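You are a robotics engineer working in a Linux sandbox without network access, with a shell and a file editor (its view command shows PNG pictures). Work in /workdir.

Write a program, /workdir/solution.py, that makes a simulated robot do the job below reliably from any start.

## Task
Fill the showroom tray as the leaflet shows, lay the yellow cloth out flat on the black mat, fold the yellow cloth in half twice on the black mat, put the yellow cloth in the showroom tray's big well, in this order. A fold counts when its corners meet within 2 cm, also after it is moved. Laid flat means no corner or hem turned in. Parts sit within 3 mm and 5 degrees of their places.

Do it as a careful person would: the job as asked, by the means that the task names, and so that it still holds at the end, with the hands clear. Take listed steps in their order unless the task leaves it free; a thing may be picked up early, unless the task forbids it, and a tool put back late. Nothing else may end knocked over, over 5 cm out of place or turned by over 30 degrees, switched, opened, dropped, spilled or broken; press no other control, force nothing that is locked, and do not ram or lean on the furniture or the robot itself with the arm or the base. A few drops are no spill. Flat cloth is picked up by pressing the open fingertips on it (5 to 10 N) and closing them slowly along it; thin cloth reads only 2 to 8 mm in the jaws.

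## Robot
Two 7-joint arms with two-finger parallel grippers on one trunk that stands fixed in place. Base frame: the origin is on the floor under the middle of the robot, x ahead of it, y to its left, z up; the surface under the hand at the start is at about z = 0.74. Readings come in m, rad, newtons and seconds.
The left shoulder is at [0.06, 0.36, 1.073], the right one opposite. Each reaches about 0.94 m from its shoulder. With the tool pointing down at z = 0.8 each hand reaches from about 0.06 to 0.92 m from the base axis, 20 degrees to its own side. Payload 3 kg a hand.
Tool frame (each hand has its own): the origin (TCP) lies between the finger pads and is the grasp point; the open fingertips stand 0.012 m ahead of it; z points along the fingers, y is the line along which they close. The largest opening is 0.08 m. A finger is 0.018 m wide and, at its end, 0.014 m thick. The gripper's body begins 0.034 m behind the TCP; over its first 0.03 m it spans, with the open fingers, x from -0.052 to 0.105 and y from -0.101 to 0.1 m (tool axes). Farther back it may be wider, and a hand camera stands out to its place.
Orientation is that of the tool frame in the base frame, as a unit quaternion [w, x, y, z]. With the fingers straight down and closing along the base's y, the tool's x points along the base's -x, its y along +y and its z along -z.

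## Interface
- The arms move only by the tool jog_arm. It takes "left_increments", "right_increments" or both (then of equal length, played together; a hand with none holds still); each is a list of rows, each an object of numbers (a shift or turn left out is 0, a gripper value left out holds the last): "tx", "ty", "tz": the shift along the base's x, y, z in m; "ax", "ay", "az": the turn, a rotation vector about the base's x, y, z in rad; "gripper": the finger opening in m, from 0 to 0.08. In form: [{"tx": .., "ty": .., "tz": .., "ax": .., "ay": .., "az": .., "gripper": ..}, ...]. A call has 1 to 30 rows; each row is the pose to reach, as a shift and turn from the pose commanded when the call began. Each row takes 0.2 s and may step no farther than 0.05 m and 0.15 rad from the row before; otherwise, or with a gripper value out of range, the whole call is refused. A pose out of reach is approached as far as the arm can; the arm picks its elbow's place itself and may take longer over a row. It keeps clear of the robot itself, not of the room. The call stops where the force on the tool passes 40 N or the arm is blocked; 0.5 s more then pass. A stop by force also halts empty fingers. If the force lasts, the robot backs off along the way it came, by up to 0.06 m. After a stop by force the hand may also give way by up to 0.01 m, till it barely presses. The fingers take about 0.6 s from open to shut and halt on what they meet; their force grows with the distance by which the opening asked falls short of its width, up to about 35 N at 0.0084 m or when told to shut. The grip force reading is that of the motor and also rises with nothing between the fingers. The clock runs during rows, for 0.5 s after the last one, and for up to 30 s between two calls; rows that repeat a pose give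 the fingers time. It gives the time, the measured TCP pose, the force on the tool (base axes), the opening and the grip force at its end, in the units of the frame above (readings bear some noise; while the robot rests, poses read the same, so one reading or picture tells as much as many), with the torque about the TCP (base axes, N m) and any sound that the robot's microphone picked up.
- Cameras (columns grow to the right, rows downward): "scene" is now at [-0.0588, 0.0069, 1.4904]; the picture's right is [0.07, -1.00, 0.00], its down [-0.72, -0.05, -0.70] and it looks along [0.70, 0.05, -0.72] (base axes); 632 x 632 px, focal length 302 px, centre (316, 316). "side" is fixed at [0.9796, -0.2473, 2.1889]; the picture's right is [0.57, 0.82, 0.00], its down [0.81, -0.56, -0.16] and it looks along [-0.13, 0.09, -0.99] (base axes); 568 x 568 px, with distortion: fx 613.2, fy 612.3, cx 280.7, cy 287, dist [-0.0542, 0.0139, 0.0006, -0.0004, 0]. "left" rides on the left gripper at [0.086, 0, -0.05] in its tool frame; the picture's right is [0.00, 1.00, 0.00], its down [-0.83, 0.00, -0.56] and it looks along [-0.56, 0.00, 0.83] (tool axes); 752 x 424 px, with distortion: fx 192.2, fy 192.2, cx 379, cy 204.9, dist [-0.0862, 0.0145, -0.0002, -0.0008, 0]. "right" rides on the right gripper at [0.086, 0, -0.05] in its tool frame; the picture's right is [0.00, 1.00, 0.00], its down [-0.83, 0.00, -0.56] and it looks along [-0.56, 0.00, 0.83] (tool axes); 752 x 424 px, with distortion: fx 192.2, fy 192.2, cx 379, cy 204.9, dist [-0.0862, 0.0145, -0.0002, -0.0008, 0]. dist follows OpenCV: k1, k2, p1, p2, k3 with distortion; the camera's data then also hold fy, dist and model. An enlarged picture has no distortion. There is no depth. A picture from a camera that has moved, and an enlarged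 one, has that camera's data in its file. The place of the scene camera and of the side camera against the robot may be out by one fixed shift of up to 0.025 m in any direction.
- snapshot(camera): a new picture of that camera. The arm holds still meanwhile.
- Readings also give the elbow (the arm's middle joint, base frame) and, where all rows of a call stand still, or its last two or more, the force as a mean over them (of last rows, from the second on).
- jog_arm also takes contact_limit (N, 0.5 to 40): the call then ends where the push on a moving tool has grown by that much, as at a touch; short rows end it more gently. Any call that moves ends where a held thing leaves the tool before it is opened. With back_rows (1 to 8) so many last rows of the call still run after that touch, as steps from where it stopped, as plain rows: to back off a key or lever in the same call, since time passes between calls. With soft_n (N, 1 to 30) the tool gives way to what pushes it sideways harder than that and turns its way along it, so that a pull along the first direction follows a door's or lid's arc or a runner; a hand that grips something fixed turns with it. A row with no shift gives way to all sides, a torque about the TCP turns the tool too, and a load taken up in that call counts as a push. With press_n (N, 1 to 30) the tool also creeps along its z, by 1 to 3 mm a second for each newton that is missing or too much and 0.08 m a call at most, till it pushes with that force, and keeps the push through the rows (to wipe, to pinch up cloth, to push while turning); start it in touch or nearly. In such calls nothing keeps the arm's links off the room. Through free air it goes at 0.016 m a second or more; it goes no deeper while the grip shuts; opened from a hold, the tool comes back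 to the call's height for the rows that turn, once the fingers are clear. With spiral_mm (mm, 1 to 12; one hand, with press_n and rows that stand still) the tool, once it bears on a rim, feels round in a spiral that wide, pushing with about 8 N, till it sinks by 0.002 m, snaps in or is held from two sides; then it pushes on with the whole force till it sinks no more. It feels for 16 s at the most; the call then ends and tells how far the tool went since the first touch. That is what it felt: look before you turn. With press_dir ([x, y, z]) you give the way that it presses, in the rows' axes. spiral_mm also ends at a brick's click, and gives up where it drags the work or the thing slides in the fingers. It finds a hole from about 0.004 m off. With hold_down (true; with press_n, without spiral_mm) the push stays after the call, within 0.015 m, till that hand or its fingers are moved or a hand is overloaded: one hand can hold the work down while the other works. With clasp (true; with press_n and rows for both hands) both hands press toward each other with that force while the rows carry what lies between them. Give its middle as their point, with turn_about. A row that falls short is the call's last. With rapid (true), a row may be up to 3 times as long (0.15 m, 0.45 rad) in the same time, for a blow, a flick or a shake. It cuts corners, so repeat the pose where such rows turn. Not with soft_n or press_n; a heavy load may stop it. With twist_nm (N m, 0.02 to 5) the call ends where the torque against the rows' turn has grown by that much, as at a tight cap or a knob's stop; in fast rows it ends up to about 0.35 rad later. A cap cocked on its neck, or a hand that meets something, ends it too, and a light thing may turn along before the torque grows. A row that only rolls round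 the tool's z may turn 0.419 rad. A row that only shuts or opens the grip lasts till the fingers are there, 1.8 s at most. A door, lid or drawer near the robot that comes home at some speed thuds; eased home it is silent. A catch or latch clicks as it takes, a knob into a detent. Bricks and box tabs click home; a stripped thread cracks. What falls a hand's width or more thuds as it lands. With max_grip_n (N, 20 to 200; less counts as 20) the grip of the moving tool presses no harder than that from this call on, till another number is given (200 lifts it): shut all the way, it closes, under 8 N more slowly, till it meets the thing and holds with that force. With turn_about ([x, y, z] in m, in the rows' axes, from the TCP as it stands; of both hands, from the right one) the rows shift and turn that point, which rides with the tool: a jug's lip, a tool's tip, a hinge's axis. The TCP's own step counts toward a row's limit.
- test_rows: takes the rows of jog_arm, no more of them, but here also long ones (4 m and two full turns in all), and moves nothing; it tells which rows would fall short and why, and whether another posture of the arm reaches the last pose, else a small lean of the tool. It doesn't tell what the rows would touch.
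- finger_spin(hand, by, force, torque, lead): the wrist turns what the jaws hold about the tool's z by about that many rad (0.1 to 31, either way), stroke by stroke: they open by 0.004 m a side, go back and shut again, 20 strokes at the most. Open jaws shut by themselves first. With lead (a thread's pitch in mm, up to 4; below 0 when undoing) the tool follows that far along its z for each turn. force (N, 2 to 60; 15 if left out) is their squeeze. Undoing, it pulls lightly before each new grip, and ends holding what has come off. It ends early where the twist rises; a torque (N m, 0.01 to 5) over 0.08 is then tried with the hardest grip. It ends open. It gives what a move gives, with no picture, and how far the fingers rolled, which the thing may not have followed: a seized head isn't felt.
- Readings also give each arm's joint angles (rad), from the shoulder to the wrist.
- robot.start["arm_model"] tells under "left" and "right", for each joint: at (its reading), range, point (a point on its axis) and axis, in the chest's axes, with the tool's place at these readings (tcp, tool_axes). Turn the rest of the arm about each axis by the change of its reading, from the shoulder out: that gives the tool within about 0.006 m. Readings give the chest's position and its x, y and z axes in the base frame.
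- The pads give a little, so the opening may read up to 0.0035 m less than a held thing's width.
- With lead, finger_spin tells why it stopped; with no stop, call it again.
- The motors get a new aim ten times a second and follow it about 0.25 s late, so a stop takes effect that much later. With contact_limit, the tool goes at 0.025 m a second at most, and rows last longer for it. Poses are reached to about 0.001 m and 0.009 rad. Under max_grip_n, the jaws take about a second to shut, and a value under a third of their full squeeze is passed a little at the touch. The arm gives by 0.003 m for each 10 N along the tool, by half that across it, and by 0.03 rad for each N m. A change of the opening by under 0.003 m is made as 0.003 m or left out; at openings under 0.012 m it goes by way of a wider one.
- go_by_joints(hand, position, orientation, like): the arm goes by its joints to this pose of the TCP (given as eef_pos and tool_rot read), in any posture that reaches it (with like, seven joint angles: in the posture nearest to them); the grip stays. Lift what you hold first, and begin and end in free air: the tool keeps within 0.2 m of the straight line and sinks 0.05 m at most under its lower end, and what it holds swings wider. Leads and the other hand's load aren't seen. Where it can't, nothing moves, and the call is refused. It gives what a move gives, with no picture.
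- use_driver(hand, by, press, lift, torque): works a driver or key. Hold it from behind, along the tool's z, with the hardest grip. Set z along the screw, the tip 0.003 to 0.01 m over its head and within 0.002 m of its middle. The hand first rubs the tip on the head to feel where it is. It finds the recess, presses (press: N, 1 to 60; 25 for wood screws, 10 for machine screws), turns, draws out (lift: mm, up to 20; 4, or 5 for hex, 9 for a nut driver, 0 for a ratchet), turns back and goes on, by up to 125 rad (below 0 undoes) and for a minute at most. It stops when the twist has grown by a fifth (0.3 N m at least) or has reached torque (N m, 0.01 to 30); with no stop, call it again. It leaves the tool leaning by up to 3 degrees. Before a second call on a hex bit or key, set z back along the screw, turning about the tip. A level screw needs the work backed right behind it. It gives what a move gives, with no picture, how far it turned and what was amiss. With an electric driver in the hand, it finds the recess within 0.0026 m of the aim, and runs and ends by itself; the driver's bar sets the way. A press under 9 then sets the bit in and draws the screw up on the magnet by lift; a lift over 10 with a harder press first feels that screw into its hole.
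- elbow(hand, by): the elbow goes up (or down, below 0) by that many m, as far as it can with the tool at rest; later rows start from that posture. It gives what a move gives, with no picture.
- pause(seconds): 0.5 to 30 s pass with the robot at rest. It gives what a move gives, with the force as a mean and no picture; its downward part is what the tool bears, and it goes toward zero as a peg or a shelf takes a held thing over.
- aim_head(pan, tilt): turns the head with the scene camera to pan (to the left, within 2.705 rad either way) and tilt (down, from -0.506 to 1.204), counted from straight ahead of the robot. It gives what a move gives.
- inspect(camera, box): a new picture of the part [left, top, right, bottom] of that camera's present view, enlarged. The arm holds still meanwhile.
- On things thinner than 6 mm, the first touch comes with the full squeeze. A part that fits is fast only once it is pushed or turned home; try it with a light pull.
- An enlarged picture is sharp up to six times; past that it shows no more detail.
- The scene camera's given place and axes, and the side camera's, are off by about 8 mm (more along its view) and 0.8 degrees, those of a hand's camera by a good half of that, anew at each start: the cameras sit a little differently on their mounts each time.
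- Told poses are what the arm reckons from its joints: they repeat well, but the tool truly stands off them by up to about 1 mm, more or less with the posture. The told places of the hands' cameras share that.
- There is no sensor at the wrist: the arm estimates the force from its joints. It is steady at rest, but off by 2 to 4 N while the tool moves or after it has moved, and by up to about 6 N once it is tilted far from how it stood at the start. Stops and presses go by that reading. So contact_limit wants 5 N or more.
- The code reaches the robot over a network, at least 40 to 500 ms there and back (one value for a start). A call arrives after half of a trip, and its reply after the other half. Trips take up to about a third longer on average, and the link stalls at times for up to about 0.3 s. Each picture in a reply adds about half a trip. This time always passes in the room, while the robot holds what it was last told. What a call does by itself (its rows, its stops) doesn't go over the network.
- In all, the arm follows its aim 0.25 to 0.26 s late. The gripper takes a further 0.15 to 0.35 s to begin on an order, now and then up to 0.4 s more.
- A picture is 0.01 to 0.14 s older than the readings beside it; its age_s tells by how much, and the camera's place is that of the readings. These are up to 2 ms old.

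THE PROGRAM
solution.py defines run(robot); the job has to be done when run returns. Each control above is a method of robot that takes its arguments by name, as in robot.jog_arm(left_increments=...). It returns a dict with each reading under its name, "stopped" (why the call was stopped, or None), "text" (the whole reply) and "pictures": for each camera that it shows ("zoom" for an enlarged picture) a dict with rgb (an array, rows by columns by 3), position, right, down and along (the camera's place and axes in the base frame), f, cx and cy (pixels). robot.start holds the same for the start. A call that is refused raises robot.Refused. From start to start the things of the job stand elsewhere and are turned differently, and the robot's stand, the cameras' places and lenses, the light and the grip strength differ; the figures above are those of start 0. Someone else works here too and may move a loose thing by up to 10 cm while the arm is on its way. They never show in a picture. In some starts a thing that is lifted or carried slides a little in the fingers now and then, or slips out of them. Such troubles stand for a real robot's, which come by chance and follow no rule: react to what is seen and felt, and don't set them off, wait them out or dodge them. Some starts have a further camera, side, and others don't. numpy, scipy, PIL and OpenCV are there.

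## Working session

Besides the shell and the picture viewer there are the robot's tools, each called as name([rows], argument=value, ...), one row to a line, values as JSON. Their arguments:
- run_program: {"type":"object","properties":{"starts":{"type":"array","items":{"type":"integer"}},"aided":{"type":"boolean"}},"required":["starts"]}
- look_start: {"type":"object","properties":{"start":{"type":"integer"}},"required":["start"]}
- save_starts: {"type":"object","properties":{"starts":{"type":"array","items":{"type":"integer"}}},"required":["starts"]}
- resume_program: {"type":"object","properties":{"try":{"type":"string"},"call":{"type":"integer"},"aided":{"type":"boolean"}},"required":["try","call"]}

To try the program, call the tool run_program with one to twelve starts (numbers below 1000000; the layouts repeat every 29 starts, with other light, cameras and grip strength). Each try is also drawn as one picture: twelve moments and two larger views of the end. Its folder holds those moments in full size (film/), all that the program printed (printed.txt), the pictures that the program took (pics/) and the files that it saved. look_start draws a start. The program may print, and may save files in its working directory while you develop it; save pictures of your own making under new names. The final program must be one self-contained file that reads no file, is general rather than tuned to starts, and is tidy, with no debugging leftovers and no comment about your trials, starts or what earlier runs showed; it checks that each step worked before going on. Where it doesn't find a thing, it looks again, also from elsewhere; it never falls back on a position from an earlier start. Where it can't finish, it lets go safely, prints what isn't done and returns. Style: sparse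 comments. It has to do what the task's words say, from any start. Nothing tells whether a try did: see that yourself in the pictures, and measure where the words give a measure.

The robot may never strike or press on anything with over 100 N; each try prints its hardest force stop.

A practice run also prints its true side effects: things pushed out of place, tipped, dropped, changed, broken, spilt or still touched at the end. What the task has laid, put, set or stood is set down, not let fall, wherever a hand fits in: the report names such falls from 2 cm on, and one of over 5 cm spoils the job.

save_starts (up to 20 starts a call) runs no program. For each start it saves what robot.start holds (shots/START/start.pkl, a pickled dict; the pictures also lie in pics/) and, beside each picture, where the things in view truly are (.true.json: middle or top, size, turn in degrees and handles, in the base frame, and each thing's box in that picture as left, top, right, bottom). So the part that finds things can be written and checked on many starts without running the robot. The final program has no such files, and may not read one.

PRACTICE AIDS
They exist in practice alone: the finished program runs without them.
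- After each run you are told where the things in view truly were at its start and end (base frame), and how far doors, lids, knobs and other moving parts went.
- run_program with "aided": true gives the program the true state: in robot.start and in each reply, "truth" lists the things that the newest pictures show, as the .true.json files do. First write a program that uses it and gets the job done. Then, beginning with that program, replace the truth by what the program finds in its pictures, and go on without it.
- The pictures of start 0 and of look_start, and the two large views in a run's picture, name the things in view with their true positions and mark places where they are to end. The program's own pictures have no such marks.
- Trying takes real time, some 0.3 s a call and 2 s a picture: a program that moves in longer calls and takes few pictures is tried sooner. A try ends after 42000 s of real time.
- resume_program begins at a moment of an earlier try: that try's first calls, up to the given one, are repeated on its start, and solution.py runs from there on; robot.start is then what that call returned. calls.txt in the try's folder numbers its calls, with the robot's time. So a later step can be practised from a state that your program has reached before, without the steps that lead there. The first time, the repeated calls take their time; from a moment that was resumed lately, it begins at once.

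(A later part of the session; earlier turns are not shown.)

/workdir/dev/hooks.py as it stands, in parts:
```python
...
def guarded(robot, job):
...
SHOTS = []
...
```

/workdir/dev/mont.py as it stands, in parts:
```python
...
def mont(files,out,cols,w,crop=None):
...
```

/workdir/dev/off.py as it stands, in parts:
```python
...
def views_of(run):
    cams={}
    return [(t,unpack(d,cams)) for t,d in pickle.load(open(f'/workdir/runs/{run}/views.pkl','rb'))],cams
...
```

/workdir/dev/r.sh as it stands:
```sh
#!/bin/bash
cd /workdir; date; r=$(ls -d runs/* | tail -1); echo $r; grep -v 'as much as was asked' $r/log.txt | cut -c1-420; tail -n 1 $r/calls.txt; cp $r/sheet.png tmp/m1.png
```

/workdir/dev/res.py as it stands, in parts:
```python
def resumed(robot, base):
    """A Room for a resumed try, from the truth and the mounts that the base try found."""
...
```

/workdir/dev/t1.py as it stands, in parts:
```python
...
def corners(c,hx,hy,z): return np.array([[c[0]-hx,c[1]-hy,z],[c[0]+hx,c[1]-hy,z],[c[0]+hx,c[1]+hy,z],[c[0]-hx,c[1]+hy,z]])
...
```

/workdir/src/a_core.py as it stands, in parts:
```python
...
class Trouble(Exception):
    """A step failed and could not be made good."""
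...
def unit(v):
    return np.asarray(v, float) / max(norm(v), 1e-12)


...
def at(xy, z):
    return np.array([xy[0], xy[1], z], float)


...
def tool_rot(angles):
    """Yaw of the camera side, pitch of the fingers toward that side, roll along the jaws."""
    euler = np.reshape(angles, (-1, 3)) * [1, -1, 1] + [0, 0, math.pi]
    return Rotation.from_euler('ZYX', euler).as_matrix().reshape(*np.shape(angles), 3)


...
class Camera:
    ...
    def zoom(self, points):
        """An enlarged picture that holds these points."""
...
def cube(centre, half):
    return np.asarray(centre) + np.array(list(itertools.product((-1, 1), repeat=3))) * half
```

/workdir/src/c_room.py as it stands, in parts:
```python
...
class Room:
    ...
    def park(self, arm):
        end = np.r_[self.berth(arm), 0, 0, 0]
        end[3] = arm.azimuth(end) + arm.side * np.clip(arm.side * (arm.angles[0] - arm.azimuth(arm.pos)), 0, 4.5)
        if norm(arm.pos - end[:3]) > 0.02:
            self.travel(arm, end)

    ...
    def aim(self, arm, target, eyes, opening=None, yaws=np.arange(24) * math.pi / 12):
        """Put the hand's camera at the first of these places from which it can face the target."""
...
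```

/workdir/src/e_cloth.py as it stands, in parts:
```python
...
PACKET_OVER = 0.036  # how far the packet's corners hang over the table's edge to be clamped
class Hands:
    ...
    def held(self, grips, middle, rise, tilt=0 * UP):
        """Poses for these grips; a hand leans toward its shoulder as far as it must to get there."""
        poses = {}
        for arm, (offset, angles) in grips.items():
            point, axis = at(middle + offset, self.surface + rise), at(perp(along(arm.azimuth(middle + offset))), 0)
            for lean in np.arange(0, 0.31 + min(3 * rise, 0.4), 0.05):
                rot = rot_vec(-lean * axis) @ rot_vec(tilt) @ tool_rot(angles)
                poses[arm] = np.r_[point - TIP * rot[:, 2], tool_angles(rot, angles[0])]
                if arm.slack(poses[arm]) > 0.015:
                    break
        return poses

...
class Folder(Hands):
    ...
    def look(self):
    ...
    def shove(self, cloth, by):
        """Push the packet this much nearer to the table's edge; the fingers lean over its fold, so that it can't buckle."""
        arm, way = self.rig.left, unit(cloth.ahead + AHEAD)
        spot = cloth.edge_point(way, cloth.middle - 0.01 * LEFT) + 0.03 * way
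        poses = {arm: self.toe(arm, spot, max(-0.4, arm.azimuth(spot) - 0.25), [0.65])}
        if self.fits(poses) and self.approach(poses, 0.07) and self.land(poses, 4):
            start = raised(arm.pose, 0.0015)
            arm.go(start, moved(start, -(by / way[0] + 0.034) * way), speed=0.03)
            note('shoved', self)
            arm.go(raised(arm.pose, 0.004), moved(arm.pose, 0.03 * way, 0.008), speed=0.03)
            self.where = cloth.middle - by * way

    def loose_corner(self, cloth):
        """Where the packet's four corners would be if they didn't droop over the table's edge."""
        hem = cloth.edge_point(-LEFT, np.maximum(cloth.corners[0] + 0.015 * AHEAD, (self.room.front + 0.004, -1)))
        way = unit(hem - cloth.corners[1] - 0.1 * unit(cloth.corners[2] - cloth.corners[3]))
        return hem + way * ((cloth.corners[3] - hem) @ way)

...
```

View /workdir/tmp/m1.png

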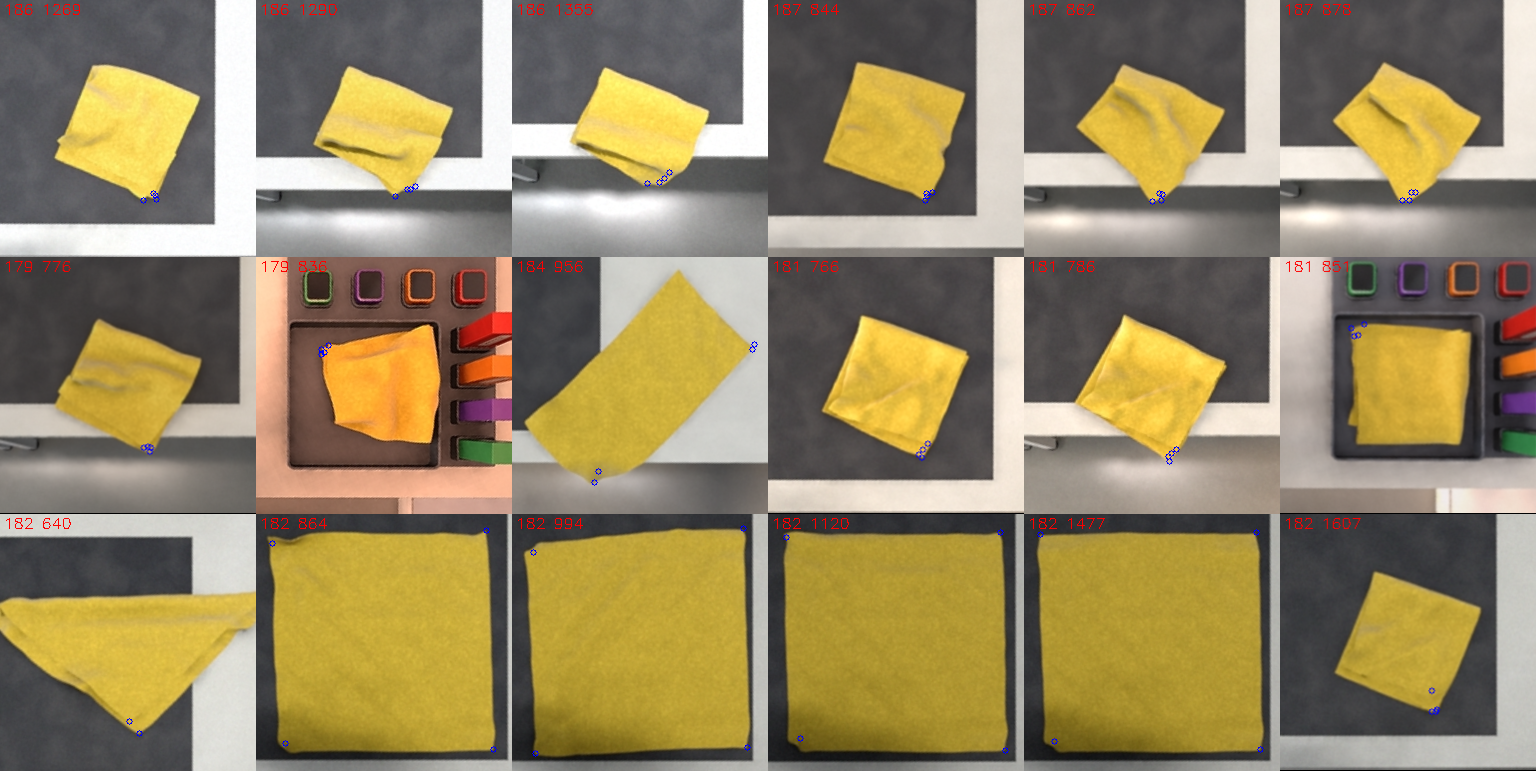

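```bash
cd /workdir && python3 dev/callat.py 106_start186:1269 106_start187:844 106_start185:679; cat > tmp/e.py <<'E'
import sys; sys.path.insert(0,'.')
from dev.ed import sub
sub('src/e_cloth.py',('0.31 + min(3 * rise, 0.4), 0.05)','0.31 + min(3 * rise, 0.4) + max(tilt @ axis, 0), 0.05)'),
('* way), speed=0.03)\n            note','* way), speed=0.01)\n            note'))
E
python3 tmp/e.py
cat > dev/w.py <<'E'

def _no(self, *a): raise Trouble('undone')
Folder.spread = Folder.fetch = _no
MOMENTS = {1269: 186, 844: 187}
def job(robot):
    room = resumed(robot, MOMENTS[min(MOMENTS, key=lambda t: abs(t - SPY[0].t))]); F = Folder(room); F.where = np.array([0.665, 0.168]); F.folds = 2
    o = F.look(); arm = F.rig.right
    if 'CLOSE' in globals():
        c = at(o.corners[0] + 0.012, 0.746); room.park(F.rig.left)
        for d, h in ((0.15, 0.17), (0.17, 0.1)):
            rot = tool_rot([0.6, 0.6 + math.atan2(d, h), 0]); 
            if room.aim(arm, c, [c + at(d * unit(c[:2] - o.middle), h)]):
                SHOTS.append(arm.camera.zoom(cube(c, [0.04, 0.04, 0.01])).rgb[..., ::-1].copy())
    F.shove(o, PACKET_OVER + F.loose_corner(o)[0] - room.front); F.look()
    return 'done'
def run(robot): guarded(robot, job)
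E
dev/mk.sh m_cloth tr w
cat > tmp/a.py <<'E'
from dev.off import *
vs,cams=views_of('106_start185')
L=[(t,v) for t,v in vs if 645<float(t.split('@')[1])<684]
print([t for t,v in L])
mont([v.rgb[...,::-1].copy() for t,v in L],'tmp/m1.png',5,300)
E
python3 tmp/a.py
```

```text
106_start186
   562 1268.7 s jog_arm
   563 1269.1 s inspect
106_start187
   433 843.8 s jog_arm
   434 843.9 s inspect
106_start185
   353 676.8 s jog_arm
   354 677.1 s inspect
   355 678.8 s jog_arm
   356 679.0 s inspect
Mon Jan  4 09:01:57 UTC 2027
['close_view/make@648', 'strays/take@662', 'close_view/take@662', 'look_down/look_over@677', 'look_down/look_over@679', 'strays/take@682', 'close_view/take@682']
```

View /workdir/tmp/m1.png

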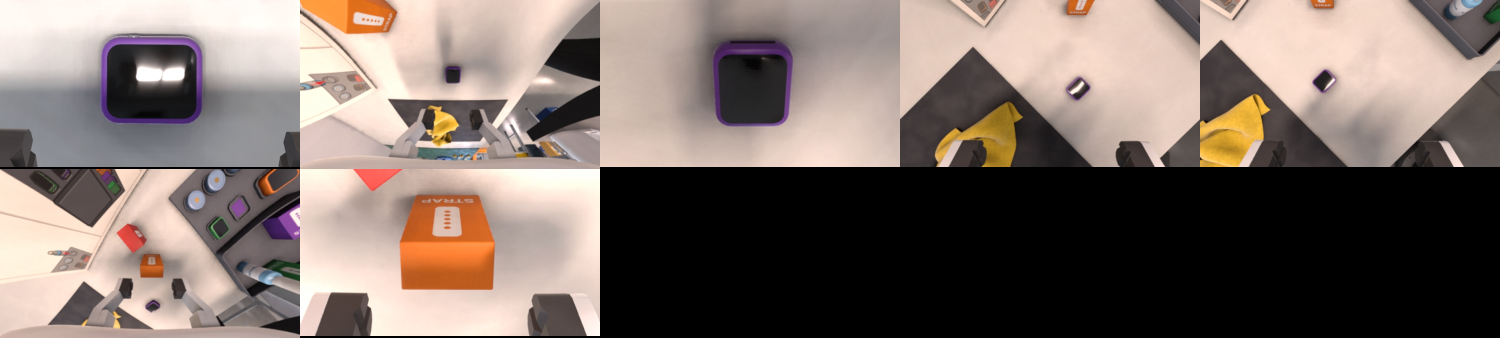

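```bash
cd /workdir && grep -v -e 'as much as' -e lowered -e 'hand: shift' -e 'down:' runs/106_start185/log.txt | sed -n '5,26p' | cut -c1-170; cat dev/m_fall.py; grep -l 'carry failed' runs/*/log.txt | wc -l; grep -h 'carry failed' runs/*/log.txt | grep -o -e 'watch head' -e charger -e 'strap pack' -e bottle | sort | uniq -c
```

```text
215 MOVE right green strap pack [ 0.5945 -0.0599] yaw -3.2 pitch 0.0 0.0 -> [ 0.5826 -0.3343  0.7996 -3.1416]
   [232.6] stopped in row 18 (right hand): the held thing left the tool; the commanded pose is now the measured one
233   carry failed green strap pack 0.0137 stopped in row 18 (right hand): the held thing left the tool; the commanded pose is now the measured one
249 MOVE right green strap pack [ 0.5833 -0.2654] yaw -1.6 pitch 0.0 0.43475127757543675 -> [ 0.6387 -0.1224  0.7606 -2.7523]
276 MOVE right green strap pack [ 0.6355 -0.1241] yaw -2.8 pitch -0.20000000000000007 1.3707963563547851 -> [ 0.5766 -0.3346  0.8016  0.0489]
308 MOVE right charger [ 0.6666 -0.0512] yaw -1.0 pitch 0.2 0.2 -> [ 0.8464 -0.4244  0.7671 -0.789 ]
   [310.4] right hand out of reach, approached as far as the arm can: row 1 (row 1: joint 5 at its end (1 is at the shoulder); short by 0.017 m and 0.0 rad)
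321   gone orange watch head 0.8235294
328 MOVE right charger [ 0.6662 -0.0527] yaw -1.0 pitch 0.2 0.2 -> [ 0.8464 -0.4244  0.7671 -0.789 ]
368 MOVE right orange watch head [ 0.5483 -0.1702] yaw 0.6 pitch 0.0 0.0 -> [ 0.7693 -0.406   0.7648 -0.0036]
377   gone green strap pack 0.8712121
395 MOVE right green strap pack [ 0.6271 -0.3358] yaw -0.1 pitch 0.549999999999958 0.5500001545473476 -> [ 0.6347 -0.1156  0.7616 -2.7397]
   [412.0] stopped in row 8 (right hand): the held thing left the tool; the commanded pose is now the measured one
412   carry failed green strap pack 0.0061 stopped in row 8 (right hand): the held thing left the tool; the commanded pose is now the measured one
428 MOVE right green strap pack [ 0.6281 -0.2917] yaw -0.8 pitch 0.2999999999999973 0.29999960685603533 -> [ 0.6345 -0.0934  0.7566 -2.7074]
454 MOVE right green strap pack [ 0.655 -0.084] yaw -2.7 pitch -0.19999999999999998 1.370796299813084 -> [ 0.5766 -0.3346  0.8016  0.0489]
486 MOVE right orange watch head [ 0.5484 -0.1695] yaw 0.6 pitch 0.0 0.0 -> [ 0.7693 -0.406   0.7648 -0.0036]
   [488.4] right hand out of reach, approached as far as the arm can: row 1 (row 1: joint 5 at its end (1 is at the shoulder); short by 0.017 m and 0.0 rad)
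498   gone purple strap pack 0.8560606
518 MOVE right orange watch head [ 0.5479 -0.1702] yaw 0.6 pitch 0.0 0.0 -> [ 0.7693 -0.406   0.7648 -0.0036]
544 MOVE right green watch head [ 0.6793 -0.2011] yaw -1.8 pitch 0.0 0.0 -> [ 0.7697 -0.282   0.7648 -1.5744]
566 MOVE right red watch head [0.5952 0.019 ] yaw -4.3 pitch 0.0 0.0 -> [ 0.7691 -0.468   0.7648 -1.5744]

def job(robot):
    room = Room(Rig(robot)); arm = room.rig.right
    room.find_tray(); room.find_leaflet()
    print('missing', room.survey(STOCK), robot.t)
    room.calibrate(); room.find_mat()
    F = Filler(room); done = []
    for kind in (PACK, BOTTLE):
        best = None
        for p in [p for p in room.parts if p.kind is kind]:
            for a in (p.yaw + np.array([1, 3]) * QUARTER if kind is PACK else SIXTHS):
                d = along(a); s = arm.unwrap(np.r_[p.pos[:2] - 0.045 * d, p.pos[2] + kind.half[2] + 0.002, arm.azimuth(p.pos) - 1.0, 0, 0])
                land = p.pos[:2] + 0.05 * d
                m = min(norm(o.pos[:2] - land) for o in room.parts + done if o is not p)
                if arm.slack(s) > 0.04 and room.gap(arm, s, 0.0)[0] > 0.003 and land[0] > room.tray.pos[0] - 0.06 and room.off_tray(land) > 0.04 and (not best or m > best[0]): best = (m, p, s, d)
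        if not best: continue
        _, p, s, d = best
        room.travel(arm, level(s, 0.86), 0.0); arm.go(s); arm.go(s + np.r_[0.05 * d, 0, 0, 0, 0], speed=0.06); arm.go(level(arm.pose, 0.88))
        F.refind([p]); print('fell', [(str(q), q.fallen, q.rot[:, 2], vs(q)) for q in room.parts if q.kind is kind and q.colour == p.colour])
    for _ in range(7):
        if not any(p.fallen for p in room.parts): return 'STOOD'
        move = F.next_move(F.steps[0]); room.park(room.rig.other(move.arm)); note('move', move); F.make(move)
def run(robot): guarded(robot, job)
32
      2 bottle
      8 charger
     12 strap pack
      9 watch head
```

resume_program(try="106_start186", call=563, aided=true)

```text
start 186: the program ran to its end; ended at 1307 s after 16 calls; force stops 0; side effects: none; picture: runs/107_start186/film.png
truly, at the start (base frame, m): small cleaner bottle middle [0.675, -0.047, 0.78], turned -23.0 degrees; round watch charger middle [0.564, -0.108, 0.746], turned 147.0 degrees; green watch head middle [0.689, -0.187, 0.745], turned -74.0 degrees; green strap pack middle [0.779, 0.038, 0.772], turned 165.0 degrees; round watch charger middle [0.561, -0.201, 0.746], turned -45.0 degrees; purple watch head middle [0.692, -0.124, 0.745], turned -135.0 degrees; purple strap pack middle [0.887, -0.051, 0.772], turned 115.0 degrees; round watch charger middle [0.859, -0.161, 0.746], turned -10.0 degrees; orange watch head middle [0.598, -0.045, 0.745], turned -88.0 degrees; orange strap pack middle [0.768, -0.112, 0.772], turned -32.0 degrees; round watch charger middle [0.786, -0.031, 0.746], turned 142.0 degrees; red watch head middle [0.617, -0.193, 0.745], turned -6.0 degrees; red strap pack middle [0.694, 0.007, 0.772], turned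 11.0 degrees; yellow cloth middle [0.765, 0.223, 0.76], its own corners [[0.764, 0.312, 0.743], [0.74, 0.228, 0.745], [0.705, 0.127, 0.743], [0.696, 0.256, 0.745]], 27% lying open; black mat top [0.73, 0.24, 0.742], turned -90.0 degrees; showroom tray's big well top [0.638, -0.335, 0.748], turned -90.0 degrees
truly, at the end (base frame, m): small cleaner bottle middle [0.848, -0.474, 0.788], turned -23.0 degrees; round watch charger middle [0.849, -0.275, 0.754], turned 147.0 degrees; green watch head middle [0.771, -0.282, 0.753], turned -90.0 degrees; green strap pack middle [0.574, -0.47, 0.78], turned -91.0 degrees; round watch charger middle [0.848, -0.325, 0.754], turned -45.0 degrees; purple watch head middle [0.771, -0.345, 0.753], turned -90.0 degrees; purple strap pack middle [0.618, -0.47, 0.78], turned -90.0 degrees; round watch charger middle [0.848, -0.376, 0.754], turned -69.0 degrees; orange watch head middle [0.77, -0.406, 0.753], turned -90.0 degrees; orange strap pack middle [0.662, -0.471, 0.78], turned -90.0 degrees; round watch charger middle [0.848, -0.425, 0.754], turned 112.0 degrees; red watch head middle [0.769, -0.469, 0.753], turned -90.0 degrees; red strap pack middle [0.706, -0.47, 0.78], turned 89.0 degrees; yellow cloth middle [0.584, 0.184, 0.75], its own corners [[0.505, 0.169, 0.74], [0.513, 0.149, 0.741], [0.516, 0.143, 0.741], [0.513, 0.154, 0.741]], 22% lying open; black mat top [0.73, 0.24, 0.742], turned -90.0 degrees; showroom tray's big well top [0.638, -0.335, 0.748], turned -90.0 degrees
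done
```

```bash
cd /workdir && dev/r.sh
```

```text
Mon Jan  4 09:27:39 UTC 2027
runs/107_start186
1270 LOOK f2 27% at [670 171] sides [140 137 126 137] diag [184 198] dent 0 bulge 8 short 183 | open 0.25 gaps [17  6 12 16 18  7] top 0.78 [[580, 152, 749], [587, 137, 746], [582, 135, 743], [589, 139, 752]]
1270  > shove
1298    shoved [[505, 169, 740], [513, 149, 741], [516, 143, 741], [513, 154, 741]] max 28 [0.0698, 0.0797]
1306 LOOK f2 23% at [590 184] sides [127 144 107 123] diag [174 180] dent 8 bulge 13 short 203 | open 0.22 gaps [22  7 11 17 28  5] top 0.782 [[505, 169, 740], [513, 149, 741], [516, 143, 741], [513, 154, 741]]
579 1306.2 s inspect
```

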